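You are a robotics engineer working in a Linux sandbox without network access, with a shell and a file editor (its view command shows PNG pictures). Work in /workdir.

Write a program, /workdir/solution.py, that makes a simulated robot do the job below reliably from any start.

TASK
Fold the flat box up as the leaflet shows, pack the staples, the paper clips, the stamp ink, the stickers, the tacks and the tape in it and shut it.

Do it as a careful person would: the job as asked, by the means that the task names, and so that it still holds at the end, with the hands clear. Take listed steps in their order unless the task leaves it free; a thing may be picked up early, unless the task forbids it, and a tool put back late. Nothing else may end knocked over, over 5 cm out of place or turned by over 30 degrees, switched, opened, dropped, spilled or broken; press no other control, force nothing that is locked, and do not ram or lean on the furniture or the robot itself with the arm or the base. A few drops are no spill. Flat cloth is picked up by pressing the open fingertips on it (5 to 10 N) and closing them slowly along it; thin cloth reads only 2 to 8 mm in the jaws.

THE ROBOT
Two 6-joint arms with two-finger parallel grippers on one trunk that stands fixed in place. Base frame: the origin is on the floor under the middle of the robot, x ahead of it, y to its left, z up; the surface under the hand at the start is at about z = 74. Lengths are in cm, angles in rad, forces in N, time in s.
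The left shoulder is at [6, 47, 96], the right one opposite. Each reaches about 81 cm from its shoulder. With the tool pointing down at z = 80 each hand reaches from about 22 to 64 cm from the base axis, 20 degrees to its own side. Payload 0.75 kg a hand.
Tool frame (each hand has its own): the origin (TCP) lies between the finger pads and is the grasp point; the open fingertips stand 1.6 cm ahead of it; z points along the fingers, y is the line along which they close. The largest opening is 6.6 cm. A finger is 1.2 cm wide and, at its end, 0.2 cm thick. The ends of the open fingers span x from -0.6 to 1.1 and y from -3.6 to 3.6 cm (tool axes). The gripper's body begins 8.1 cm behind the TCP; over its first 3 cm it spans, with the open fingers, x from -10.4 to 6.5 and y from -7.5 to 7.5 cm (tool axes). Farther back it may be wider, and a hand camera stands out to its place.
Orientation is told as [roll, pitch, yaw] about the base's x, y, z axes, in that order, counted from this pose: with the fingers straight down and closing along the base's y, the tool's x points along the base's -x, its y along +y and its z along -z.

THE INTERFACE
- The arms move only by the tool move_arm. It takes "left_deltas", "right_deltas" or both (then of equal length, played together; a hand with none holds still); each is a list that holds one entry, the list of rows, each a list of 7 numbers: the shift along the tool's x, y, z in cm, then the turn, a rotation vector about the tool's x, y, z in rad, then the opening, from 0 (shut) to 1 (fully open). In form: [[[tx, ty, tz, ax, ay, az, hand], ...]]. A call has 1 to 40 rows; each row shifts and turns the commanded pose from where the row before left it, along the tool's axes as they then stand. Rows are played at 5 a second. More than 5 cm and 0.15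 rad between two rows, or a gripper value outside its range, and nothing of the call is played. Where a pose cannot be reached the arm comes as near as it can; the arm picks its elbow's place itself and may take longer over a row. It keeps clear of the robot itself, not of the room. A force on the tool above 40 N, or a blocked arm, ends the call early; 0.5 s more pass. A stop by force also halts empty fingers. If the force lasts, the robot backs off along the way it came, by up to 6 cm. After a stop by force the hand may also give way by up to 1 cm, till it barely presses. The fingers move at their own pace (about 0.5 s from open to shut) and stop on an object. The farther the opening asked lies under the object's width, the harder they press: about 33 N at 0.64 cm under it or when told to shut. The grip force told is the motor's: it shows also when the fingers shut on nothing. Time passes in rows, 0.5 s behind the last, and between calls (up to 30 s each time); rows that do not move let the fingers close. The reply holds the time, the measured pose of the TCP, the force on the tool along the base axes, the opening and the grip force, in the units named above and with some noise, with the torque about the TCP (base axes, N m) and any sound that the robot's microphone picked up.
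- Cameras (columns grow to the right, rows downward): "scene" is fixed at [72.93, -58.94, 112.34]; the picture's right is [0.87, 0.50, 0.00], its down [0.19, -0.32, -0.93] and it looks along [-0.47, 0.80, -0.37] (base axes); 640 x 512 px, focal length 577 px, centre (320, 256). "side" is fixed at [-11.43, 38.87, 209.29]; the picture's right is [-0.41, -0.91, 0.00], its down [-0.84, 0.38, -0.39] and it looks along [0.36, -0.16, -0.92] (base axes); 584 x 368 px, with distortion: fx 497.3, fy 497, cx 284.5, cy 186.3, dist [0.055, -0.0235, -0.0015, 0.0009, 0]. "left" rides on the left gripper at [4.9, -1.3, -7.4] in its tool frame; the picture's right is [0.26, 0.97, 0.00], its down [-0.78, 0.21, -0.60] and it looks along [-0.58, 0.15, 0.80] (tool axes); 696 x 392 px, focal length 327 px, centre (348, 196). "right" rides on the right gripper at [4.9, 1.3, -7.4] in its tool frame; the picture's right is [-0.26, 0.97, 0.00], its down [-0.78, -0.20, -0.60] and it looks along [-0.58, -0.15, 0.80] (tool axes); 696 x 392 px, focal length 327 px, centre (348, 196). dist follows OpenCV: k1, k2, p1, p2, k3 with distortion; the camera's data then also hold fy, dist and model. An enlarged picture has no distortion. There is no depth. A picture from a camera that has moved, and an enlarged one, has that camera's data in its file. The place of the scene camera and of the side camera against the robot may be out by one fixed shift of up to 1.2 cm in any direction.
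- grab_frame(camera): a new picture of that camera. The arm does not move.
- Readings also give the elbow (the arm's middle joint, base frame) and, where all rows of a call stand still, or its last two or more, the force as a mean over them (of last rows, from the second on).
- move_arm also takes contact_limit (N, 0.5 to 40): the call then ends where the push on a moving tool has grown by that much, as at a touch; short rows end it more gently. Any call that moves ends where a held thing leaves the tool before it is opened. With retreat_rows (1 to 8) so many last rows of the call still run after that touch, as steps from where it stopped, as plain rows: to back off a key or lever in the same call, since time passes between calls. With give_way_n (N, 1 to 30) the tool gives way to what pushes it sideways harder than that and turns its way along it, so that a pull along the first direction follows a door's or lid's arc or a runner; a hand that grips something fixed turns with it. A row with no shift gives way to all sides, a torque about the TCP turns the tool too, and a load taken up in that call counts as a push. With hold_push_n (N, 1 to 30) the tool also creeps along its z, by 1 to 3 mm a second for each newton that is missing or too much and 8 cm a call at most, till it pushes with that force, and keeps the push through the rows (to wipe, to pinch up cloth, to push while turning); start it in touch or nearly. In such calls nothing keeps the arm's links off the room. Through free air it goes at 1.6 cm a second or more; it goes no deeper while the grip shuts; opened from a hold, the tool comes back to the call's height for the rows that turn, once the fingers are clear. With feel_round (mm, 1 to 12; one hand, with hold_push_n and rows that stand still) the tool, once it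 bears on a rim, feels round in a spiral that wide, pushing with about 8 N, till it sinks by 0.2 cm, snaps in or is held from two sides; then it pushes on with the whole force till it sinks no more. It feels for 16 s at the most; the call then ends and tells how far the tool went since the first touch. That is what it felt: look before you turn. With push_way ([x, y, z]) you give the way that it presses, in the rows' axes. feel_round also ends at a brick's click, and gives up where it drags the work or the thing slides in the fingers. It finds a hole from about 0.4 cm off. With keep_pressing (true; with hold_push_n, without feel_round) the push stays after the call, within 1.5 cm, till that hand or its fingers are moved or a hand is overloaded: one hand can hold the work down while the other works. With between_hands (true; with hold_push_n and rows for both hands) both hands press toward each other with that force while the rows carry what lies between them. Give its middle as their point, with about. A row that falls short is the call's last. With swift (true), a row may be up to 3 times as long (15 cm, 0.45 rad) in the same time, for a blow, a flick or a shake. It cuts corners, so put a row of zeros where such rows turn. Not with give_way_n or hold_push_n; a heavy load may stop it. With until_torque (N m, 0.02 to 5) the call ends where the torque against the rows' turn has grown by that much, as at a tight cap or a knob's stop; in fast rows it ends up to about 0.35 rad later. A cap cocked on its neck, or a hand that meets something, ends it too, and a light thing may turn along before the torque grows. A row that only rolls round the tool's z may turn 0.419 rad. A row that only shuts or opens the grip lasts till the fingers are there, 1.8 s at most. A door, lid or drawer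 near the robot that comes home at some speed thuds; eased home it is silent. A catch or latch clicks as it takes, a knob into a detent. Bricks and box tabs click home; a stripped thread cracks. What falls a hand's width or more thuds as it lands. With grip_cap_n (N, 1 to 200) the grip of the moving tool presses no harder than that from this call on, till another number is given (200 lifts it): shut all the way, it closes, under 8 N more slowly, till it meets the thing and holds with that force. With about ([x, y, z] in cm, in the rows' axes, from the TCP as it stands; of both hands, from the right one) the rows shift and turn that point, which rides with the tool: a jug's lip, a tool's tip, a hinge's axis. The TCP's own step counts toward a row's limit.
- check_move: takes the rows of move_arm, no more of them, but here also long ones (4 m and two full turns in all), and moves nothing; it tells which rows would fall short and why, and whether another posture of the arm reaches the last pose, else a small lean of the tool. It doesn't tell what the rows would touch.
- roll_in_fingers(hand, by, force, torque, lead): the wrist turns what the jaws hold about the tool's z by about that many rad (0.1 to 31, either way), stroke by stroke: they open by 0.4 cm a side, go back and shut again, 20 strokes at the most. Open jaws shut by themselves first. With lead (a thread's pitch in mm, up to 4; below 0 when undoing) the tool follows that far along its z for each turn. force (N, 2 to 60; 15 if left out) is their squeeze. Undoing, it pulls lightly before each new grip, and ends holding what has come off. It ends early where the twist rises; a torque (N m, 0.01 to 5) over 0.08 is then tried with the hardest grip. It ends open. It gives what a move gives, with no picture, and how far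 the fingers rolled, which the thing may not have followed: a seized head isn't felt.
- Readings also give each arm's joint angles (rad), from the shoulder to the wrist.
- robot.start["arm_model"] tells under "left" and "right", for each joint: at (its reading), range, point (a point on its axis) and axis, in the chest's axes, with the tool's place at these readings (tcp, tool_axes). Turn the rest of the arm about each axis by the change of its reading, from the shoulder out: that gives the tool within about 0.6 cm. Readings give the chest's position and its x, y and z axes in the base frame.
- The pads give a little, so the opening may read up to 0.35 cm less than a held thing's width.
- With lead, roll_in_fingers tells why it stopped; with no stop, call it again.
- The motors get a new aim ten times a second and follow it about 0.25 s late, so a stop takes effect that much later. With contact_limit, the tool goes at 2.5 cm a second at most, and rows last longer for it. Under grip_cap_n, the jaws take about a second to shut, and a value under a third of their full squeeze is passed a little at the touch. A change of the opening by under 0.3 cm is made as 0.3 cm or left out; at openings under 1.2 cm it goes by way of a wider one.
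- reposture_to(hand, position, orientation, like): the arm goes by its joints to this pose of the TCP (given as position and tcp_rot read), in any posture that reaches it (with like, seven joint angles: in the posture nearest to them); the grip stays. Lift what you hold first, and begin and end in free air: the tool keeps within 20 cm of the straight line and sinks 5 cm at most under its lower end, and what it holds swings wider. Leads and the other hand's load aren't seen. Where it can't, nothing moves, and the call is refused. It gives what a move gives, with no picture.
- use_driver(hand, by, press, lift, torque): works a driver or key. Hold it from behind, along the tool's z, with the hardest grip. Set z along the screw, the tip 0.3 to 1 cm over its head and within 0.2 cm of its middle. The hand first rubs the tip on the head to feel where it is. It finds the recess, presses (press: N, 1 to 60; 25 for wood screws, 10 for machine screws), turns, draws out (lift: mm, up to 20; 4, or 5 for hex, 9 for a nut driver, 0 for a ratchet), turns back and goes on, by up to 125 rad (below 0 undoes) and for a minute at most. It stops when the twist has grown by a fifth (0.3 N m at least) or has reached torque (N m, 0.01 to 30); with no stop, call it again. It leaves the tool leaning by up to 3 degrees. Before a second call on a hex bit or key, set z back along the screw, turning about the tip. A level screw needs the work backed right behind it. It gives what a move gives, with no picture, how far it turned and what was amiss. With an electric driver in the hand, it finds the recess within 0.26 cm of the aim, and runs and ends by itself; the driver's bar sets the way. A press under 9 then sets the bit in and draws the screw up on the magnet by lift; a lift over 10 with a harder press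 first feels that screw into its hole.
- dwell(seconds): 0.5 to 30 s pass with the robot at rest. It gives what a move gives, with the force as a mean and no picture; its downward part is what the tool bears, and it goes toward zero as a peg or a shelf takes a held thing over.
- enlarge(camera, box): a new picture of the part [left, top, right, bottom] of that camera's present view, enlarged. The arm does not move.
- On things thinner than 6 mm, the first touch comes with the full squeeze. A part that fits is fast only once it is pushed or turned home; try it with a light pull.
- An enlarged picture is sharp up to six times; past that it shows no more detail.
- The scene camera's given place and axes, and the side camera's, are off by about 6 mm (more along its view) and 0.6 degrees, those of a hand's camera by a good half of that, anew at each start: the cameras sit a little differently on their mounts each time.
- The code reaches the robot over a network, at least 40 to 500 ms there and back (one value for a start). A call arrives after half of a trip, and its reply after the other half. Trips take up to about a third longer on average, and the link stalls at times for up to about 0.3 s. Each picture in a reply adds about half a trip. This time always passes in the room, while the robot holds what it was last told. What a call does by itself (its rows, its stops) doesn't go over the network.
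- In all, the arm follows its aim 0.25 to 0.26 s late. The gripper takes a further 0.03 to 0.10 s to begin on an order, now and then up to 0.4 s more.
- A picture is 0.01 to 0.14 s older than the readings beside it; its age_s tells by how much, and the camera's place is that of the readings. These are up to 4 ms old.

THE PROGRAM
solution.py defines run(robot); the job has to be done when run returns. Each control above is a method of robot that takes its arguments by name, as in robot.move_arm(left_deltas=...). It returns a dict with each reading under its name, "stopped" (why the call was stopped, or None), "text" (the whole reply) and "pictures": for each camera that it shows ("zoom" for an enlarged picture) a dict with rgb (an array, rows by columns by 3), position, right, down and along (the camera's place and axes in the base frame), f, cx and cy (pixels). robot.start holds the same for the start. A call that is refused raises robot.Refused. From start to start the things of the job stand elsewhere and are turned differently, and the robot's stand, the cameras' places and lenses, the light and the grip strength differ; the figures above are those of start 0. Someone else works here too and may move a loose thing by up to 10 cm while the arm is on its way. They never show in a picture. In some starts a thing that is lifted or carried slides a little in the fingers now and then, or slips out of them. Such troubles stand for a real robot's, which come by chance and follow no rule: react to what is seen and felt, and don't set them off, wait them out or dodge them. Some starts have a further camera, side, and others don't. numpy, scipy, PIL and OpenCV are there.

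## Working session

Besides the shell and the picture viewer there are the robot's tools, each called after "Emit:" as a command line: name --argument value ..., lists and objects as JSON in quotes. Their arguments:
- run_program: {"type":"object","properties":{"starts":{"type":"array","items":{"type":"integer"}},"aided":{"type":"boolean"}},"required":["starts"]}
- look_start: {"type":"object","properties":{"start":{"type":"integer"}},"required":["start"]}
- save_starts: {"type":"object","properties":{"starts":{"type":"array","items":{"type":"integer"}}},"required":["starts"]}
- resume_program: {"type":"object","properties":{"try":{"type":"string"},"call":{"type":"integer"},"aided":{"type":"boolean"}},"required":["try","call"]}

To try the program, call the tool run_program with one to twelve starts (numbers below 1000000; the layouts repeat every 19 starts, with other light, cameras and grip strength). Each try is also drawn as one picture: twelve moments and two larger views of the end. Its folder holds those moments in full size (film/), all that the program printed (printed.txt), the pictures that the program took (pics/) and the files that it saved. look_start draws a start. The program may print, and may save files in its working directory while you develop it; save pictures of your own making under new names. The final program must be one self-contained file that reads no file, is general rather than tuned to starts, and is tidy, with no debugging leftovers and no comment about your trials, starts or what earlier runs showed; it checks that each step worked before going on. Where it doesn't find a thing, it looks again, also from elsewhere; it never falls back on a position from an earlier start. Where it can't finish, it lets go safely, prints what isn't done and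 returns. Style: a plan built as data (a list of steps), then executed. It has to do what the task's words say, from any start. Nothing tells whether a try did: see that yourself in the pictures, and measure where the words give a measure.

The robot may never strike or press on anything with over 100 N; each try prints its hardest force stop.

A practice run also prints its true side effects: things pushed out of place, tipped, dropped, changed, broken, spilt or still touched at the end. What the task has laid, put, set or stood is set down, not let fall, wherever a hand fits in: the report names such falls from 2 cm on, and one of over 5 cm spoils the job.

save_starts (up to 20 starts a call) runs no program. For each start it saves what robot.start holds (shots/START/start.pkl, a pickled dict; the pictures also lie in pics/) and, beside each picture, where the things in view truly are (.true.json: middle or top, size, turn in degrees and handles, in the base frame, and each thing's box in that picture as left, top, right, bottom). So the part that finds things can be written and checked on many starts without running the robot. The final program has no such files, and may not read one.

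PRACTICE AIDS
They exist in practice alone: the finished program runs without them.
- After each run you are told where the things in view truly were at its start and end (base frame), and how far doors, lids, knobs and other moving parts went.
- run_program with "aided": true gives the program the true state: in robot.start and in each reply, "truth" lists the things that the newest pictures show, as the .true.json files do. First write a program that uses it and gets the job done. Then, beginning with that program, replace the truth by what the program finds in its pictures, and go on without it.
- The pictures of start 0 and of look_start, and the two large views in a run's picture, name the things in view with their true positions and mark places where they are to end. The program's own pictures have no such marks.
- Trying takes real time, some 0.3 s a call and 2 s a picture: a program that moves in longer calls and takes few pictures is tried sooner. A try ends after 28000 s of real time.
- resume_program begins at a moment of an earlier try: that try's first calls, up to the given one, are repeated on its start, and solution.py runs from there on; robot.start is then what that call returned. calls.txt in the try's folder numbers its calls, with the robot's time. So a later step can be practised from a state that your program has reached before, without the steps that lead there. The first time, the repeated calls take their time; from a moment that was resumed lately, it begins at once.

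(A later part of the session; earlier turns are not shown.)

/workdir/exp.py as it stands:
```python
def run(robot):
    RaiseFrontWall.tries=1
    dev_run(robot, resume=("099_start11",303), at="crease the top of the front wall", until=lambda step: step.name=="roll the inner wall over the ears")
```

```bash
cd /workdir && for r in 093_start11 094_start11; do echo "=== $r"; cut -c1-200 runs/${r}/log.txt | grep -v '^\s*$' | tail -24; done
```

```text
=== 093_start11
 @311 [0.96 0.13][0.97 0.10]
#315 t=630 roll the front wall over the ears /0 box=38.7,28.4,-14 err=0.1,-0.1,0.3 FW=0(-0) IW=20(15) 
  slide [ 38.67  28.45 -14.05] -> [38.25 22.   -4.  ] margin -inf -> 1.9
[0.96 0.15][0.97 0.12]
#328 t=648 roll the front wall over the ears /0 box=38.4,21.7,-4 err=0.1,-0.1,0.2 FW=0(-0) IW=20(15) 
   up r tip=[ -5.6 -11.6   6. ] F=[-2 -6  1] o=3.81 db=[0.  0.1],0 LFE=86 WT=16 IW=27 LBE=85 FW=64 RBE=80 LS=80 
   roll r tip=[-7.1 -8.4  6.4] F=[-1 -6  2] o=2.26 db=[0.  0.1],0 FW=87 
   roll r tip=[-7.1 -7.8  5.7] F=[-3 -7  8] o=3.11 db=[0.  0.1],0 LFE=101 WT=21 IW=31 FW=92 
   roll r tip=[-6.9 -7.6  4.8] F=[-4 -7 13] o=4.14 db=[0.  0.1],0 LFE=105 WT=43 IW=38 
   roll r tip=[-6.8 -7.2  4.5] F=[ -8 -14  21] o=4.48 db=[0.  0.1],0  
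   roll r tip=[-6.7 -7.   4.5] F=[ -6 -10  23] o=4.29 db=[0.  0.2],0 WT=46 IW=42 
   down l tip=[ 7.  -7.7  5.3] F=[-13   9  31] o=6.59 db=[0.1 0.3],0 RFE=104 WT=28 IW=76 RS=84 
   3.0 l tip=[ 6.9 -8.   2.6] F=[-3  1  2] o=3.03 db=[ 0.2 -0.7],0 LFE=89 RFE=89 IW=96 FW=88 WT=53 LS=86 
   pinched l tip=[ 7.  -8.3  2.5] F=[0 1 2] o=0.81 db=[ 0.3 -0. ],0 IW=121 WT=59 RS=88 t 692.5
=== 094_start11
   pinched l tip=[ 8.6 -9.8  6.3] F=[-1  1 19] o=0.00 db=[ 1.4 -1.1],0 RFE=89 WT=42 IW=60 FW=88 LFE=126 [0.96 0.23][0.98 0.14]
#389 t=772 roll the front wall over the ears /2 box=39.4,21.2,-7 err=-0.0,-0.0,0.1 FW=54(55) IW=70(68) 
   up r tip=[-6.1 -9.8  6.2] F=[-4 -6  7] o=3.74 db=[0.  0.1],0 LFE=87 IW=68 WT=33 FW=58 LS=81 
   roll r tip=[-6.1 -7.7  6.8] F=[ 0 -6  7] o=2.66 db=[0.  0.1],0 LFE=91 FW=83 
   roll r tip=[-6.2 -7.1  6.8] F=[-2 -4 12] o=3.03 db=[0.  0.1],0 FW=87 
   roll r tip=[-6.1 -6.5  7.1] F=[-3 -4 19] o=3.81 db=[0.  0.1],0 LFE=96 WT=36 
   roll r tip=[-6.1 -6.   7.2] F=[ -6 -11  27] o=4.40 db=[0.  0.1],0 WT=48 IW=53 FW=91 <<#402 stopped in row 2 (right hand): the force on the tool passed its limit at 44 N >> 
   roll r tip=[-6.2 -6.   7.2] F=[-2 -4  7] o=4.11 db=[0.1 0.2],0 LFE=102 LS=84 
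   down l tip=[ 7.1 -7.8  4.5] F=[-8  4 23] o=6.59 db=[0.3 0.7],0 LFE=89 WT=28 IW=92 FW=88 RS=84 
   3.0 l tip=[ 7.7 -7.8  4. ] F=[-6  7 19] o=3.26 db=[1.2 0.1],0 IW=105 <<#408 stopped in row 5 (left hand): the held thing left the tool>> 
   pinched l tip=[ 7.5 -8.6  3.3] F=[-2  2  0] o=0.81 db=[ 0.4 -0.2],0 WT=59 IW=121 RS=88 LS=88 [0.96 0.29][0.98 0.18][0.98 0.13]
#424 t=838 roll the front wall over the ears /3 box=39.9,20.6,-7 err=0.0,-0.1,0.3 FW=56(55) IW=82(72) 
   up r tip=[-6.  -9.8  6.2] F=[-4 -6  8] o=3.85 db=[-0.  0.],0 IW=72 WT=33 FW=56 LS=81 
   roll r tip=[-6.1 -7.6  6.7] F=[ 1 -2  4] o=2.66 db=[-0.  0.],0 LFE=95 IW=66 FW=84 
   roll r tip=[-6.3 -7.5  6.2] F=[-2 -5 10] o=3.15 db=[-0.  0.],0 LFE=89 
   roll r tip=[-6.3 -7.   6.4] F=[-4 -4 19] o=3.89 db=[-0.  0.],0 FW=89 
   roll r tip=[-6.3 -6.5  6.7] F=[ -8 -16  27] o=4.44 db=[-0.   0.1],0 LFE=102 WT=30 FW=92 
   roll r tip=[-6.4 -6.1  6.4] F=[-5 -6 29] o=4.00 db=[-0.   0.1],0 LFE=137 WT=26 IW=56 FW=98 LS=75 <<#441 stopped in row 3 (left hand): the force on the tool passed its limit at 42 N >> 
   down l tip=[ 7.2 -7.9  6.1] F=[-2  0  5] o=6.59 db=[ 0.4 -0.1],0 RFE=133 WT=30 RS=80 LS=80 
   3.0 l tip=[ 8.4 -8.2  6.1] F=[-9 10 24] o=3.29 db=[ 1.9 -1.1],0 FW=95 IW=61 
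   pinched l tip=[ 8.9 -9.5  6.3] F=[-2  0 21] o=0.00 db=[ 2.2 -1.2],0 RFE=121 WT=38 IW=54 LFE=130 [0.96 0.39][0.97 0.24][0.98 0.13]
#458 t=904 roll the front wall over the ears /4 box=41.5,20.9,-13 err=0.2,0.1,0.0 FW=57(57) IW=70(62) 
FAILED roll the front wall over the ears it did not come about
t 908.3
```

```bash
cd /workdir && wc -l src/*.py dev.py exp.py && cat src/10_geometry.py src/15_room.py src/20_arm.py
```

```text
   183 src/10_geometry.py
    43 src/15_room.py
   289 src/20_arm.py
    81 src/30_view.py
   108 src/40_blank.py
   143 src/45_matching.py
   169 src/50_looking.py
   299 src/60_folding.py
   170 src/70_goods.py
   125 src/75_placing.py
   555 src/80_steps.py
    71 src/90_run.py
   110 dev.py
     3 exp.py
  2349 total
import re
from contextlib import suppress
from itertools import product

import cv2
import numpy as np
from scipy.optimize import least_squares
from scipy.spatial import ConvexHull
from scipy.spatial.transform import Rotation

# ---------------------------------------------------------------- geometry

X, Y, Z = np.eye(3)
DOWN = np.diag([-1.0, 1.0, -1.0])


def cos(degrees):
    return np.cos(np.radians(degrees))


def sin(degrees):
    return np.sin(np.radians(degrees))


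def unit(v):
    v = np.asarray(v, float)
    return v / np.linalg.norm(v)


def spin(vector):
    """Rotation matrix of a rotation vector."""
    x, y, z = vector
    angle = (x * x + y * y + z * z) ** 0.5
    if angle < 1e-9:
        return np.eye(3)
    k = np.array([[0, -z, y], [z, 0, -x], [-y, x, 0]]) / angle
    return np.eye(3) + np.sin(angle) * k + (1 - np.cos(angle)) * k @ k


def rot(axis, degrees):
    return spin(unit(axis) * np.radians(degrees))


def turn_of(matrix):
    return Rotation.from_matrix(matrix).as_rotvec()


def frame(along, across):
    """Tool axes with the fingers pointing along one way and closing across another."""
    z = unit(along)
    y = unit(across - z * np.dot(across, z))
    return np.column_stack([np.cross(y, z), y, z])


def climb(score, start, steps, finest):
    """Walks uphill from a start, in ever smaller steps, down to a share of the first ones."""
    here, size = np.array(start, float), 1.0
    best = score(here)
    while size >= finest:
        before = best
        for step in np.diag(steps)[np.flatnonzero(steps)] * size:
            for there in (here + step, here - step):
                value = score(there)
                if value > best:
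                    here, best = there, value
                    break
        size *= 1.0 if best > before else 0.5
    return here, best


# ---------------------------------------------------------------- the arms' kinematics

SHOULDER = {"left": np.array([6.0, 47.0, 96.0]), "right": np.array([6.0, -47.0, 96.0])}
HANDED = {"left": -1, "right": 1}
UPPER_ARM, FOREARM, HAND, CROOK = 30.594, 30.0, 19.97, 0.1974
LOWEST = np.array([-3.054, -1.815, 0.035, -3.054, -1.833, -3.054])
HIGHEST = np.array([3.054, 1.222, 3.107, 3.054, 2.199, 3.054])
FLANGE = np.array([[0.0, 0.0, 1.0], [0.0, 1.0, 0.0], [-1.0, 0.0, 0.0]])
STIFFNESS = np.array([50.0, 300.0, 170.0, 40.0, 100.0, 10.0])
TIP_X, TIP_Z, SPAN = 0.38, 1.55, 6.6


def links(side, q):
    """Tool point, tool axes, elbow and wrist at the joint angles q."""
    s = HANDED[side]
    axes = spin(Z * s * q[0]) @ spin(Y * q[1])
    elbow = SHOULDER[side] + axes @ [6.0, 0.0, 30.0]
    axes = axes @ spin(Y * (q[2] - np.pi / 2))
    wrist = elbow + axes[:, 0] * FOREARM
    axes = axes @ spin(X * s * q[3]) @ spin(Y * q[4]) @ spin(X * s * q[5]) @ FLANGE
    return wrist + HAND * axes[:, 2], axes, elbow, wrist


def forward(side, q):
    return links(side, q)[:2]


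def tip_jacobian(side, q, across):
    """How a finger's end, so far off the tool's middle, moves with each joint."""
    def end(angles):
        point, axes = forward(side, angles)
        return point + axes @ [TIP_X, across, TIP_Z]

    return np.column_stack([(end(q + step) - end(q)) / 1e-4 for step in np.eye(6) * 1e-4])


def postures(side, point, axes):
    """Both sets of joint angles that give a tool pose; none where it is too far."""
    s = HANDED[side]
    w = point - HAND * axes[:, 2] - SHOULDER[side]
    far = np.linalg.norm(w)
    if not 5 < far < UPPER_ARM + FOREARM - 0.02:
        return []
    waist = np.arctan2(w[1], w[0])
    lift = np.arccos(w[2] / far) - np.arccos((UPPER_ARM ** 2 + far ** 2 - FOREARM ** 2) / (2 * UPPER_ARM * far))
    bend = np.pi - np.arccos((UPPER_ARM ** 2 + FOREARM ** 2 - far ** 2) / (2 * UPPER_ARM * FOREARM))
    m = (spin(Z * waist) @ spin(Y * (lift + bend - np.pi / 2))).T @ axes @ FLANGE.T
    pitch = np.arccos(np.clip(m[0, 0], -1, 1))
    return [np.array([s * waist, lift - CROOK, bend + CROOK, s * np.arctan2(k * m[1, 0], -k * m[2, 0]),
                      k * pitch, s * np.arctan2(k * m[0, 1], k * m[0, 2])]) for k in (1, -1)]


def nearest_posture(side, point, axes, like):
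    found = postures(side, point, axes)
    return min(found, key=lambda q: np.abs(q - like).sum()) if found else None


def eased_posture(side, point, axes, like):
    """The posture next to the one before; where the wrist is nearly straight, the hand leans aside rather than whirl."""
    q = nearest_posture(side, point, axes, like)
    if q is None or abs(q[4]) > 0.2:
        return q

    def misfit(x):
        there, turned = forward(side, x)
        return np.r_[there - point + (turned - axes)[:, 2] * TIP_Z, turn_of(axes.T @ turned) * [30, 1, 10]]

    x, free = like.copy(), np.eye(6)[[0, 1, 2, 4, 5]]
    for _ in range(3):
        now = misfit(x)
        slope = np.column_stack([(misfit(x + 1e-4 * way) - now) / 1e-4 for way in free])
        x -= np.linalg.lstsq(slope, now, rcond=1e-4)[0] @ free
    return x if np.linalg.norm(misfit(x)) < 0.04 else q


def within_limits(q, margin=0.0):
    return q is not None and bool(np.all(q > LOWEST + margin) and np.all(q < HIGHEST - margin))


def leeway(side, points, axes):
    """By about how many cm each of many tool poses lies within the arm's reach."""
    w = points - HAND * axes[..., 2] - SHOULDER[side]
    far = np.linalg.norm(w, axis=-1)
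    span = np.clip(far, 5, UPPER_ARM + FOREARM - 0.02)
    lift = np.arccos(w[..., 2] / far) - np.arccos((UPPER_ARM ** 2 + span ** 2 - FOREARM ** 2) / (2 * UPPER_ARM * span))
    slope = lift + np.pi / 2 - np.arccos((UPPER_ARM ** 2 + FOREARM ** 2 - span ** 2) / (2 * UPPER_ARM * FOREARM))
    waist = np.arctan2(w[..., 1], w[..., 0])
    forearm = np.stack([np.cos(waist) * np.cos(slope), np.sin(waist) * np.cos(slope), -np.sin(slope)], -1)
    pitch = np.arccos(np.clip((forearm * axes[..., 2]).sum(-1), -1, 1))
    return np.minimum.reduce([(UPPER_ARM + FOREARM - 1 - far) * 0.6, (HIGHEST[1] - 0.1 - lift + CROOK) * 12, (HIGHEST[4] - 0.1 - pitch) * 20])


def by_tip(point, axes, across=0.0):
    """Tool pose that puts the fingers' end, so far off the middle, at a point."""
    return np.asarray(point, float) - axes @ [TIP_X, across, TIP_Z], axes


def backed(pose, by):
    """A pose drawn back along the fingers."""
    return (pose[0] - by * pose[1][:, 2], *pose[1:])


BODY = np.array([(x, y, z) for z in (-8.1, -12.0)
                 for x, y in ((0, 7.5), (0, -7.5), (6, 0), (4, 4.5), (4, -4.5), (-5, 5), (-5, -5), (-10.4, 0))])


def hull(pose):
    """The outermost points of the hand in a pose (point, axes[, opening])."""
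    half = (pose[2] if len(pose) > 2 else SPAN) / 2
    fingers = [(TIP_X, k * (half + out), z) for k in (1, -1) for out, z in ((0.2, TIP_Z), (1.4, -0.8), (2.6, -3.2))]
    return pose[0] + np.r_[fingers, BODY] @ pose[1].T


# ---------------------------------------------------------------- what stands round the box

TABLE = 74.0
BENCH_FRONT, BENCH_UNDERSIDE, BENCH_TOP = 18.4, 78.5, 91.0
LEAFLET_HALF, LEAFLET_HEIGHT = 22.0, 27.0
TRAY_HALF, TRAY_RIM, TRAY_FLOOR, GOODS_TOP = np.array([9.5, 12.5]), 1.2, 0.4, 3.0


class Room:
    """The robot's own bench and shoulders, the leaflet, the tray, and the part of the table that is known to be there."""

    leaflet = tray = table = None

    def clearance(self, points, tray=True):
        """How far each point is from the nearest of these things."""
        x, z = points[..., 0], points[..., 2]
        gap = np.maximum(x - BENCH_FRONT, np.maximum(z - BENCH_TOP, BENCH_UNDERSIDE - z))
        for shoulder in SHOULDER.values():
            gap = np.minimum(gap, np.maximum(np.hypot(x - shoulder[0], points[..., 1] - shoulder[1]) - 10, z - shoulder[2] - 14))
        if self.leaflet:
            local = (points - self.leaflet[0]) @ self.leaflet[1]
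            beside = np.maximum(np.abs(local[..., 1]) - LEAFLET_HALF, z - TABLE - LEAFLET_HEIGHT)
            gap = np.minimum(gap, np.maximum(-local[..., 0], beside))
        if self.tray and tray:
            beside = self.off_tray(points)
            gap = np.minimum(gap, np.minimum(np.maximum(beside, z - TABLE - TRAY_RIM), np.maximum(beside + 2, z - TABLE - GOODS_TOP)))
        return gap

    def off_tray(self, points):
        local = np.abs((points - self.tray[0]) @ self.tray[1][:, :2]) - TRAY_HALF
        return np.maximum(local[..., 0], local[..., 1])

    def support(self, points):
        """How far inside the known part of the table each point lies."""
        return -(points[..., :2] @ self.table[:, :2].T + self.table[:, 2]).max(-1)

    def in_sight(self, eye, points):
        """Which points the bench does not hide."""
        edge = BENCH_FRONT - 1.9
        share = (edge - points[:, 0]) / np.maximum(eye[0] - points[:, 0], 0.1)
        return (points[:, 0] > edge) | (points[:, 2] + share * (eye[2] - points[:, 2]) < BENCH_UNDERSIDE)


# ---------------------------------------------------------------- moving an arm

PARKED = {"left": np.array([32.0, 40.0, 104.0]), "right": np.array([30.0, -36.0, 100.0])}
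DETOURS = ((0.1, 0), (0.2, 0), (0.25, 0.15), (0.4, 0.2), (0.1, -0.2), (0.55, 0.4))


class Trouble(Exception):
    """A step did not work out."""


class Arm:
    """One arm, moved in true coordinates: joint offsets, sag and friction are made up for."""

    push = (np.zeros(3), 0.0)
    squeeze = 200
    white = None
    carrying = False

    def __init__(self, rig, side):
        self.rig, self.side = rig, side
        self.offset = np.zeros(6)
        self.mount = np.zeros(6)
        self.trim = self.sure_trim = np.zeros(6)
        self.way = np.zeros(6)
        self.opening = SPAN
        self.adrift = True
        self.aim = self.read()
        self.goal = self.joints()
        self.lens, (point, axes) = View(rig.last["pictures"][side]), self.aim
        self.bracket = axes.T @ (self.lens.point - point), axes.T @ self.lens.axes

    def reading(self, name):
        return self.rig.last[f"{self.side}_{name}"]

    def read(self):
        axes = Rotation.from_euler("xyz", self.reading("tcp_rot")).as_matrix() @ DOWN
        return np.array(self.reading("position"), float), axes

    def joints(self):
        return np.delete(np.array(self.reading("joint angles"), float), 2) + self.offset

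    def pose(self):
        return forward(self.side, self.joints())

    def lag(self, q, way):
        """How far the joints stay behind their aim, under gravity and friction."""
        point, _, elbow, wrist = links(self.side, q)
        out = [np.hypot(*(p - SHOULDER[self.side])[:2]) for p in (elbow, wrist, point)]
        load = 0.105 * out[0] + 0.08 * out[1] + 0.035 * out[2]
        sag = np.array([0, 2.3 * load, 5, 0, 0, 0])
        friction = np.array([5, 5 + 1.05 * load, 8, 3, 2.5, 5])
        return (way * friction - sag) / 1000 - self.trim

    def strain(self, q):
        """How far beyond their place the joints must aim for a finger to push as it should."""
        force, across = self.push
        if not np.any(force):
            return np.zeros(6)
        return force @ tip_jacobian(self.side, q, across) / 100 / STIFFNESS

    def aims(self, joint_path, openings):
        """What the controller must aim at (point, axes, opening) to take the arm through these true joint angles."""
        aims = []
        for q, opening in zip(joint_path, openings):
            self.way = np.clip(self.way + (q - self.goal) / 0.002, -1, 1)
            aim = q - self.offset + self.lag(q, self.way) + self.strain(q)
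            aims.append((*forward(self.side, np.clip(aim, LOWEST + 0.003, HIGHEST - 0.003)), opening))
            self.goal, self.opening = q, opening
        return aims

    def rows(self, aims):
        """The rows that lead through aims, and for each row the number of the aim that it leads to."""
        rows, numbers = [], []
        for number, (point, axes, opening) in enumerate(aims):
            shift, turn = point - self.aim[0], turn_of(self.aim[1].T @ axes)
            parts = int(max(np.linalg.norm(shift) / 4.9, np.linalg.norm(turn) / 0.148)) + 1
            for part in range(parts):
                now = self.aim[1] @ spin(turn * part / parts)
                rows.append([*map(float, now.T @ shift / parts), *map(float, turn / parts), float(np.clip(opening / SPAN, 0, 1))])
                numbers.append(number)
            self.aim = point, axes
        return rows, numbers

    def track(self, poses, step, turn, start=None):
        """Joint angles and openings along straight lines through poses (point, axes[, opening])."""
        q, opening = self.goal if start is None else start, self.opening
        point, axes = forward(self.side, q)
        path, openings = [], []
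        for pose in poses:
            wide = pose[2] if len(pose) > 2 else opening
            shift, twist = pose[0] - point, turn_of(axes.T @ pose[1])
            parts = int(max(np.linalg.norm(shift) / step, np.linalg.norm(twist) / turn) - 1e-6) + 1
            share = 0.0
            while share < 1 - 1e-6:
                before = q
                for stride in min(1 / parts, 1 - share) * np.array([1, 0.5, 0.25, 0.1]):
                    q = eased_posture(self.side, point + (share + stride) * shift, axes @ spin((share + stride) * twist), before)
                    if q is None or abs(q[3] - before[3]) < 0.22:
                        break
                share += stride
                if not within_limits(q) or np.abs(q - before).max() > 1.2:
                    raise Trouble(f"the {self.side} hand cannot reach {np.round(pose[0])}")
                path.append(q)
                openings.append(opening + share * (wide - opening))
            point, axes, opening = pose[0], pose[1], wide
        return path, openings

    def play(self, path, openings, **options):
        self.squeeze = options.pop("grip_cap_n", self.squeeze)
        self.rig.play({self: self.aims(path, openings)}, grip_cap_n=self.squeeze, **options)

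    def move(self, *poses, step=2.5, turn=0.11, **options):
        self.play(*self.track(poses, step, turn), **options)

    def insist(self, poses, **options):
        """Goes through poses against a load, aiming each time by as much beyond as the hand has stayed behind."""
        beyond = np.zeros(3)
        for pose in poses:
            self.move((pose[0] + beyond, *pose[1:]), **options)
            beyond = np.clip(beyond + 0.8 * (pose[0] - self.pose()[0]), -2, 2)
            say(f'i{np.round(beyond,1)}',self,self.rig.box) #dev

    def swing(self, q, opening=None, **options):
        """Goes to joint angles by the straight way in joint space."""
        opening = self.opening if opening is None else opening
        path, last = [], forward(self.side, self.goal)
        for share in np.linspace(0, 1, 121)[1:]:
            here = self.goal + share * (q - self.goal)
            point, axes = forward(self.side, here)
            if share == 1 or np.linalg.norm(point - last[0]) > 3.2 or np.linalg.norm(turn_of(last[1].T @ axes)) > 0.105:
                path.append(here)
                last = point, axes
        self.play(path, [opening] * len(path), **options)

    def posture_for(self, poses):
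        """The joint angles at the first pose from which all the others can be passed through, or None."""
        found = []
        for q in postures(self.side, *poses[0][:2]):
            try:
                path = self.track(poses, 4.0, 0.2, q)[0]
            except Trouble:
                continue
            if all(within_limits(p, 0.09) for p in path):
                found.append(q)
        return max(found, key=lambda q: q[4]) if found else None

    def effort(self, poses):
        """How far the joints have to turn to begin a path; infinite if it cannot be followed."""
        q = self.posture_for(poses)
        return np.inf if q is None else np.abs(q - self.goal).max() + 10 * (q[4] < 0)

    def travel(self, q, floor, opening=None):
        """Swings to joint angles above a height, by a higher way where the straight one passes too near something."""
        def margin(route):
            hands = np.array([hull(forward(self.side, a + share * (b - a))) for a, b in zip([self.goal, *route], route)
                              for share in np.linspace(0.1, 0.9, 9)])
            return min(self.rig.room.clearance(hands).min() - 0.5, hands[..., 2].min() - floor + 3)

        self.rise(floor)
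        middle, home = (self.goal + q) / 2, postures(self.side, PARKED[self.side], DOWN)[0]
        ways = [middle + change for change in np.array([(0, -lift, tuck, 0, 0, 0) for lift, tuck in DETOURS])]
        routes = [[q], *[[way, q] for way in (*ways, home) if within_limits(way, 0.05)]]
        for stop in max(routes, key=lambda route: min(margin(route), 0)):
            self.swing(stop, opening, grip_cap_n=self.squeeze if opening is None else 200)
        if self.adrift:
            self.rezero()

    def begin(self, poses, opening, floor):
        """Goes over at a safe height to above the first pose of a path."""
        above = [np.r_[poses[0][0][:2], max(floor, poses[0][0][2])], poses[0][1]]
        q = self.posture_for([above, *poses])
        if q is None:
            raise Trouble(f"the {self.side} hand cannot work at {np.round(poses[0][0])}")
        self.travel(q, floor, opening)

    def easiest(self, paths):
        """Of several paths that do the same, the one that the joints follow best."""
        return min(paths, key=self.effort)

    def park(self, floor=TABLE + 14):
        home = postures(self.side, PARKED[self.side], DOWN)[0]
        if np.abs(home - self.goal).max() > 0.1:
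            self.travel(home, floor, SPAN)

    def rise(self, height):
        lack = height - forward(self.side, self.goal)[0][2]
        if lack > 0.5:
            self.shift(Z * lack)

    def shift(self, by, **options):
        point, axes = forward(self.side, self.goal)
        self.move((point + by, axes), **options)

    def grip(self, opening, **options):
        self.play([self.goal], [opening], **options)

    def hold(self, seconds):
        self.rig.note(self.rig.robot.dwell(seconds=seconds))

    def miss(self):
        return self.pose()[0] - forward(self.side, self.goal)[0]

    def settle(self, tolerance=0.12, tries=3):
        """In free air: corrects the aim until the hand is where it should be."""
        for _ in range(tries):
            wanted = self.goal - self.joints()
            if np.linalg.norm(self.miss()) < tolerance and np.abs(wanted).max() < 0.012:
                break
            self.trim = self.trim - np.clip(wanted, -0.03, 0.03)
            self.sure_trim = self.sure_trim if self.adrift else self.trim
            self.way = np.where(np.abs(wanted) > 0.003, np.sign(wanted), self.way)
            self.play([self.goal], [self.opening])

    def resync(self):
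        """After a stop the aim is where the arm has got to."""
        self.goal, self.aim, self.way = self.joints(), self.read(), np.zeros(6)
        self.adrift = True

    def rezero(self):
        """In free air: tells the controller outright where the aim is."""
        turned = Rotation.from_matrix(self.aim[1] @ DOWN).as_euler("xyz")
        self.rig.last = self.rig.robot.reposture_to(hand=self.side, position=self.aim[0].tolist(), orientation=turned.tolist(),
                                                    like=list(self.reading("joint angles")))
        self.adrift, self.trim = False, self.sure_trim

    def picture(self):
        """The hand camera's picture with the joint readings at which it was taken."""
        view = View(self.rig.robot.grab_frame(camera=self.side)["pictures"][self.side], self.white)
        self.white, view.arm, view.joints = view.white, self, self.joints() - self.offset
        view.point, view.axes = self.camera(view.joints)
        return view

    def camera(self, joints, offset=None, mount=None):
        offset = self.offset if offset is None else offset
        mount = self.mount if mount is None else mount
        point, axes = forward(self.side, joints + offset)
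        place, turned = self.bracket
        return point + axes @ (place + mount[:3]), axes @ spin(mount[3:]) @ turned

    def unhidden(self, q, points):
        """Which points neither the open fingers nor the bench hide from the hand's camera."""
        point, axes = forward(self.side, q)
        eye = self.bracket[0]
        rays, free = (points - point) @ axes - eye, self.rig.room.in_sight(point + axes @ eye, points)
        for x in (1.5, -1.0):
            crossing = eye + rays * (x - eye[0]) / np.minimum(rays[:, :1], -1e-3)
            free &= (crossing[:, 2] > 1.9) | (np.abs(crossing[:, 1]) < 3.0)
        return free


class Rig:
    """The robot, its newest readings and its two arms."""

    def __init__(self, robot):
        self.robot, self.last, self.room, self.clicks = robot, robot.start, Room(), 0
        self.left, self.right = Arm(self, "left"), Arm(self, "right")
        self.arms = {"left": self.left, "right": self.right}

    def note(self, reply):
        self.last = reply
        self.clicks += sum(line.count("click") for line in reply["text"].splitlines() if line.startswith("heard"))

    def play(self, aims, **options):
        """Takes one arm or both through their aims. Card that leaves the jaws is no reason to stop."""
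        rows, numbers = zip(*[arm.rows(own) for arm, own in aims.items()])
        count = max(map(len, rows))
        rows = [own + [[0.0] * 6 + [own[-1][6]]] * (count - len(own)) for own in rows]
        for first in range(0, count, 40):
            self.note(self.robot.move_arm(**{f"{arm.side}_deltas": [own[first:first + 40]] for arm, own in zip(aims, rows)}, **options))
            text = self.last["text"]
            if self.last["stopped"] or "out of reach" in text:
                slipped = re.search(r"row (\d+).*left the tool", text)
                if slipped and not any(arm.carrying for arm in aims):
                    row = first + int(slipped[1]) - 1
                    rest = {arm: [(*arm.aim, arm.opening)] for arm in self.arms.values()}
                    rest.update({arm: aims[arm][own[min(row, len(own) - 1)]:] for arm, own in zip(aims, numbers)})
                    for arm in rest:
                        arm.aim, arm.adrift = arm.read(), True
                    self.play(rest, **options)
                    return
                for arm in self.arms.values() if self.last["stopped"] else aims:
                    arm.resync()
                raise Trouble(f"the {' or '.join(arm.side for arm in aims)} hand was stopped on its way")

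    def together(self, left, right):
        """Takes both hands in step through as many closely set poses."""
        self.play({arm: arm.aims(*arm.track(poses, 4.0, 0.14)) for arm, poses in ((self.left, left), (self.right, right))})
```

```bash
cd /workdir && cat src/60_folding.py
```

```text
# ---------------------------------------------------------------- folding flaps

PIN_FORCE = 16  # Pressed much harder, a leaning finger sinks into the card and sticks in it.


def rest_after(angle):
    """Where a crease springs back to after it has been bent so far."""
    return 0.59 * angle


class Flap:
    """A flap that rises from a panel lying on the table, and one place along its crease to work at."""

    def __init__(self, box, crease, out, width, sense=1):
        self.box, self.width, self.sense, self.force = box, width, sense, 0.0
        self.hinge, self.out = np.array([*crease, 0.0]), np.array([*out, 0.0])
        self.in_line = unit((box.at(self.hinge) - SHOULDER["left"]) * [1, 1, 0]) @ box.axes @ self.out > cos(22)

    def edge(self, angle, short=0.0):
        """How far out and how high the flap's underside is at its free edge."""
        along, off = self.width - short, CARD / 2
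        return np.array([along * cos(angle) + off * sin(angle), off + along * sin(angle) - off * cos(angle)])

    def hand(self, place, lean, across=0.0, opening=None):
        """The pose with the fingers' end at (out, height), leaning over the parent panel; across > 0 means the inner finger."""
        axes = self.box.axes @ rot(np.cross(self.out, Z), lean) @ frame(-Z, -self.sense * self.out)
        point = self.box.at(self.hinge + place[0] * self.out + place[1] * Z)
        way = unit((by_tip(point, axes, self.sense * across)[0] - SHOULDER["left"]) * [1, 1, 0])
        if self.in_line:
            aside = -np.degrees(np.arctan(np.cross(way, Z) @ axes[:, 2] / (np.cross(way, Z) @ axes[:, 0])))
            axes, point = axes @ rot(Y, aside), point + Z * 0.5 * abs(sin(aside))
        pose = by_tip(point, axes, self.sense * across)
        return pose if opening is None else (*pose, opening)

    def finger(self, arm, which):
        """How far out and how high the inner (1) or the outer (-1) finger's end is."""
        point, axes = arm.pose()
        end = point + axes @ [TIP_X, which * self.sense * arm.reading("opening") / 2, TIP_Z] - self.box.at(self.hinge)
        return np.array([end @ self.box.axes @ self.out, end[2]])

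    def key_poses(self, angle):
        """The poses that a stroke passes through, as far as room and reach go."""
        start = self.edge(angle)[0] + 0.5 - SPAN / 2 if angle else self.width - 2.8
        return [self.hand((start, 7), 0), self.hand((start, CARD / 2), -2), self.hand((-1.5, CARD), 49, 2.0, 4.0)]

    def straddle(self, arm, angle, doubt):
        """Comes down astride the flap and pins its parent; a raised flap is first drawn in by its edge. Tells where the pin is."""
        reach, height = self.edge(angle)
        wide = SPAN if angle else min(SPAN, reach + 1.3)
        beside = reach - 0.1 * height if angle else reach + (wide - reach) * 0.4
        if angle:
            arm.move(*[self.hand((reach + doubt + 0.3, z), -2, -SPAN / 2, SPAN) for z in (height + 1, 1.0)], grip_cap_n=200)
            self.hinge -= self.out * doubt
        pin = np.array([beside - wide, CARD])
        arm.move(self.hand(pin + [0, 0.8], -2, wide / 2, wide), step=1.5 if angle else 2.5, grip_cap_n=200)
        arm.settle()
        for _ in range(4):
            self.bear(arm, [self.hand(pin, -2.3, wide / 2)], wide / 4, step=0.3)
            self.hinge += Z * (self.finger(arm, 1)[1] - CARD)
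            if arm.reading("contact_force")[2] > PIN_FORCE - 4:
                break
        log(tell(f'dz {self.hinge[2]:.1f} {self.force:.0f}', arm, self), end=' ')
        return pin

    def bear(self, arm, poses, across, inward=0, **options):
        """Moves through poses, a few at a time, and keeps the push of the pinning finger as it should be."""
        for first in range(0, len(poses), 5):
            self.force += 0.6 * np.clip(PIN_FORCE - arm.reading("contact_force")[2], -14, 14)
            arm.push = (-Z * self.force - self.box.axes @ self.out * inward, self.sense * across)
            arm.move(*poses[first:first + 5], **options)
            log(f"{arm.reading('contact_force')[2]:.0f}",end=' ')


def lever(arm, flap, angle, doubt, lean=49):
    """One finger holds the parent panel down while the other levers the flap up by its edge; tells how far, or None."""
    pin = flap.straddle(arm, angle, doubt)
    reach, height = flap.edge(angle)
    least = reach - 1.2
    arm.grip(least, grip_cap_n=8 if angle else 10)
    gap, reached = arm.reading("opening"), None
    if gap > least + 0.5:
        flap.hinge += flap.out * (flap.finger(arm, -1)[0] - reach + 0.1 * height + 0.1)
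        log(tell('shut', arm, flap), end=' ')
        pin[0] = flap.finger(arm, 1)[0]
        shares = np.linspace(0, 1, 15) ** 1.3
        tilting = [flap.hand(pin, share * (lean + 2.5) - 2.5, gap / 2 - 0.3 * share) for share in shares]
        flap.bear(arm, tilting, gap / 2, 0 if angle else 7, turn=0.147)
        arm.hold(2.5)
        gap, moved = arm.reading("opening"), flap.finger(arm, 1)[0] - pin[0]
        if not angle:
            flap.hinge += flap.out * moved
        else:
            pin[0] += moved
        if gap > least + 0.3 or angle:
            reached = lean + np.degrees(np.arccos(np.clip((gap + 0.5 + pin[0] * cos(lean)) / flap.width, 0, 0.9)) if angle else np.arcsin(-pin[0] * sin(lean) / flap.width))
        log(tell(f'tilt {reached and round(reached)}', arm, flap))
        arm.push, eased = Arm.push, min(gap + 1.0, SPAN)
        arm.move(flap.hand(pin, lean, gap / 2, gap), flap.hand(pin + [-0.3, 0.4], lean, eased / 2, eased), turn=0.147, grip_cap_n=200)
    arm.push = Arm.push
    arm.move(flap.hand(pin + [1.0, 2.5], 20 if reached else 0, SPAN / 2, SPAN), turn=0.147, grip_cap_n=200)
    return reached


def fold(arm, flap, angle, doubt, to, hold=6):
    """One finger holds the parent panel down while the other folds a raised flap over and lets it come back; tells how far."""
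    pin, height = flap.straddle(arm, angle, doubt), flap.edge(angle)[1]

    def between(a):
        edge, face = flap.edge(a) - pin, flap.edge(a, 1.6) - pin
        early = np.degrees(np.arctan2(edge[1], edge[0]) - np.arcsin(min(height * (1 - (a - angle) / 150) / np.linalg.norm(edge), 1)))
        lean = np.clip(np.degrees(np.arctan2(face[1], face[0])), 0, 50)
        lean = np.clip(early, 0, lean) if a < 115 else lean
        across, up = np.array([cos(lean), sin(lean)]), np.array([-sin(lean), cos(lean)])
        points = np.array([flap.edge(a, short) - pin for short in np.linspace(0, flap.width, 40)])
        points = points[points @ up > -0.05]
        gap = min(np.max(points @ across - 0.1 * points @ up) - 0.2, SPAN)
        return flap.hand(pin, lean, gap / 2, gap), edge @ across

    arc = []
    for a in np.linspace(angle, to, int((to - angle) / 9) + 2)[1:]:
        pose, room = between(a)
        if room < 0.35:
            break
        arc.append(pose)
        reached = a
    flap.bear(arm, arc, 2.0, turn=0.147, step=1.0)
    log(tell(f'over {reached:.0f}', arm, flap), end=' ')
    arm.hold(hold)
    log(tell('held', arm, flap), end=' ')
    flap.bear(arm, [between(a)[0] for a in np.linspace(reached, rest_after(reached) - 8, 6)[1:]], 2.0, turn=0.147, step=1.0)
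    log(tell('back', arm, flap))
    arm.push = Arm.push
    arm.move(flap.hand((flap.edge(rest_after(reached))[0] - 0.8, 3), 5, 0, SPAN), flap.hand((0, 7), 0), turn=0.147)
    return reached


def ear_path(box, s, t, sense, to=154):
    """The poses that pinch an ear of a raised side (s: left -1, right 1; t: front -1, back 1) and turn it in."""
    hand = "left" if s < 0 else "right"
    begin = box.bend[f"{hand} {'front' if t < 0 else 'back'} ear"]
    turning = [on_ear(box, s, t, sense, a, 80) for a in begin + (to - begin) * np.linspace(0, 1, 29)[1:] ** 0.6]
    return [on_ear(box, s, t, sense, begin, min(box.bend[f"{hand} side"], 92)), *turning]


def on_ear(box, s, t, sense, angle, side):
    tilt = rot(Y, s * (90 - side))
    point = [s * 10.15, 0, CARD / 2] + tilt @ [-s * 4.3 * sin(angle), t * (8.25 + 4.3 * cos(angle)), 3.55]
    return (*box.place(by_tip(point, tilt @ rot(Z, s * t * angle) @ frame(-Z, sense * X))), 0)


def pinch(arm, pose, opening):
    """Goes to a pose with the fingers open and shuts them on the card."""
    arm.move((*pose[:2], opening))
    arm.grip(0, grip_cap_n=200)
    if arm.reading("opening") < 0.1:
        arm.grip(opening)
        raise Trouble(f"the {arm.side} hand missed the card")


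def hold_down(arm, pose, force):
    """Presses the open fingers on the card and leaves them there."""
    arm.move(backed(pose, 0.7))
    arm.push = (-Z * force, 0.0)
    arm.move(pose, step=0.3)


def on_floor(box, u, v, across):
    return (*box.place(by_tip((u, v, CARD), frame(-Z, across))), SPAN)


# ---------------------------------------------------------------- the double front wall

# Where the finger bears on the inner wall (out, height) as it rolls it over, and how hard it presses (out, up). All the
# way it drags towards the wall's free edge: so the crease next to the front wall gives, not the one behind it.
ROLL = (((-0.4, 6.8), (-3, 0)), ((-1.3, 6.9), (-4, -1)), ((-2.2, 6.5), (-4, -3)), ((-2.85, 5.7), (-4, -5)), ((-3.1, 4.7), (-3, -6)), ((-2.9, 3.8), (-2, -6)))
# How far inside the front wall and how high the pinching finger drags the inner wall down to it.
PINCH = ((2.9, 3.7), (2.2, 2.7), (1.4, 1.8), (0.9, 1.0))
WALL_LEAN = 40


def front_wall(box, u, sense):
    wall = Flap(box, (u, -8.65), (0, -1), 5.4, sense)
    wall.in_line = False
    return wall


def polar(radius, angle):
    return radius * np.array([cos(angle), sin(angle)])


def on_front_wall(box):
    """The pose in which a shut hand, leaning over the box, pins the flat front wall."""
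    return (*box.place(by_tip((0, -11.7, CARD + 0.3), rot(X, -45) @ frame(-Z, X))), 0)


def from_outside(box, out, height, u=0):
    """The pose of a shut hand that leans away from the box, the upper corner of its end so far out from the front crease and so high."""
    return (*box.place(by_tip((u, -8.97 - out, height - 0.32), rot(X, 45) @ frame(-Z, -X))), 0)


def crease_paths(box):
    """The poses in which a leaning hand gets under the inner wall, drags it over, and lets it come back."""
    under = [(7.3, 2.5), (7.0, 0.85), (2.3, 0.85)]
    over = list(map(polar, np.linspace(2.1, 3.2, 9), np.linspace(35, 128, 9)))
    back = [polar(3.3, angle) for angle in (105, 85, 65)] + [(4.5, 6)]
    return [[from_outside(box, 5.4 + out, CARD / 2 + height) for out, height in part] for part in (under, over, back)]


def lift_path(box, u, sense):
    """The poses in which a leaning hand gets under the inner wall and swings the whole front wall up by it."""
    wall, angle = front_wall(box, u, sense), box.bend["front wall"]
    edge = polar(6.0, angle) + polar(5.15, angle + box.bend["wall top"] + box.bend["inner wall"])
    radius, begin = np.linalg.norm(edge) - 1.0, np.degrees(np.arctan2(edge[1], edge[0]))
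    low = max(edge[1] - 2, 0.45)
    places = [(edge[0] + 1.5, low + 1.5), (edge[0] + 1.2, low), (edge[0] - 0.6, low)]
    places += [polar(radius, begin + turn) for turn in np.linspace(6, 92 - angle, 7)]
    places += [polar(radius, begin + turn) for turn in (65 - angle, 45 - angle)]
    return [wall.hand(place, -WALL_LEAN, 0, 0) for place in (*places, places[-1] + [3, 2])]


def roll_path(box, u=-6.0):
    """The poses in which a leaning hand pushes the raised front wall upright, rolls the inner wall over the ears and leaves it."""
    wall, angle = front_wall(box, u, -1), np.clip(box.bend["front wall"], 30, 75)
    places = [polar(7, angle) + [3.5, 0], *[polar(7, a) for a in np.linspace(angle, 82, 3)], *[np.array(place) for place, _ in ROLL]]
    gaps = [max(-place[0] / cos(WALL_LEAN), 3.4) for place in places]
    places, gaps = places + [places[-1] + away for away in ((0.3, 0.6), (4, 6))], gaps + [5.0, 5.0]
    return [wall.hand(place, -WALL_LEAN, gap / 2, gap) for place, gap in zip(places, gaps)]


def pinch_path(box, u=7.0):
    """The poses in which an upright hand comes down astride the rolled wall and draws it shut."""
    spans = [(-0.9, 3.0, 8.0), (-0.7, 3.0, 4.6), *[(-0.15, inner, z) for inner, z in PINCH]]
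    return [astride_front(box, u, -8.65 + (outer + inner) / 2, z, inner - outer) for outer, inner, z in spans]


def astride_front(box, u, v, z, gap, lean=0):
    return (*box.place(by_tip((u, v, z), rot(X, -lean) @ frame(-Z, Y))), gap)


def seat_tabs(arm, box, u, lean):
    """Pinches the double wall at its foot and rocks it, so that the inner finger drags the tabs down into their slots."""
    upright = astride_front(box, u, -8.35, 0.8, 0)
    arm.move(upright[:2], step=1.5)
    arm.settle()
    pinch(arm, upright, arm.opening)
    say('low',arm,box) #dev
    arm.move(astride_front(box, u, -8.35, 0.8, 0, lean), turn=0.05)
    arm.hold(2)
    say('lean',arm,box) #dev
    arm.move(upright, turn=0.08)


# ---------------------------------------------------------------- the lid

def on_lid(wall, bend, along, depth=0.0):
    """Where a spot is (y, z) that lies so far along the lid from its crease and so far off its middle plane, inwards."""
    way = wall + bend
    return np.array([8.65 + 5.4 * cos(wall) + along * cos(way) - depth * sin(way),
                     CARD / 2 + 5.4 * sin(wall) + along * sin(way) + depth * cos(way)])


def behind_lid(box, wall, bend, lean, sense, u=2.0, short=2.5):
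    """The pose of a shut hand that carries the lid from behind: by its edge at first, then on its face."""
    way = max(90 - lean, wall + bend)
    place = on_lid(wall, bend, 16.5, -CARD / 2) - short * np.array([cos(way), sin(way)]) + 0.6 * np.array([cos(lean), -sin(lean)]) * sin(way)
    return (*box.place(by_tip((u, place[0], max(place[1], 0.8)), rot(X, -lean) @ frame(-Z, sense * X))), 0)


def on_wing(box, s, lift, sense):
    """The pose that pinches a wing's far end while the lid is lifted so far."""
    tilt, hinge = rot(X, lift), np.array([0, 8.65, CARD / 2])
    inward = rot(Y, -s * 7)
    point = hinge + tilt @ ([s * 9.7, 25.0 - 8.65, 0] + inward @ [0, 0, 2.4])
    return (*box.place(by_tip(point, tilt @ inward @ rot(X, -20) @ frame(-Z, sense * X))), 0)


def on_side(box, s, v, lean, sense):
    """The pose that pinches a raised side."""
    return (*box.place(by_tip((s * 10.2, v, 3.7), rot(X, lean) @ frame(-Z, sense * X))), 0)


def from_front(box, place, sense):
    """The pose of a shut hand that leans out of the lid's way, its end at (y, z)."""
    return (*box.place(by_tip((0, *place), rot(X, 48) @ frame(-Z, sense * Y))), 0)


def on_flap(lid, bend):
    """A spot (y, z) on the outside of the lid's flap."""
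    way = 90 + lid + bend
    return on_lid(90, lid, 16.4) + 3.0 * np.array([cos(way), sin(way)]) + 0.3 * np.array([sin(way), -cos(way)])


def astride_lid(box, wall, bend, sense):
    """The pose of an open hand with one finger on the lid and the other behind the back wall."""
    lean, place = np.interp(wall + bend, (65, 140), (50, 35)), on_lid(wall, bend, 5.5, -CARD / 2)
    place[0] = max(place[0], 3.6)
    return (*box.place(by_tip((0, *place), rot(X, -lean) @ frame(-Z, sense * Y), -sense * SPAN / 2)), SPAN)
```

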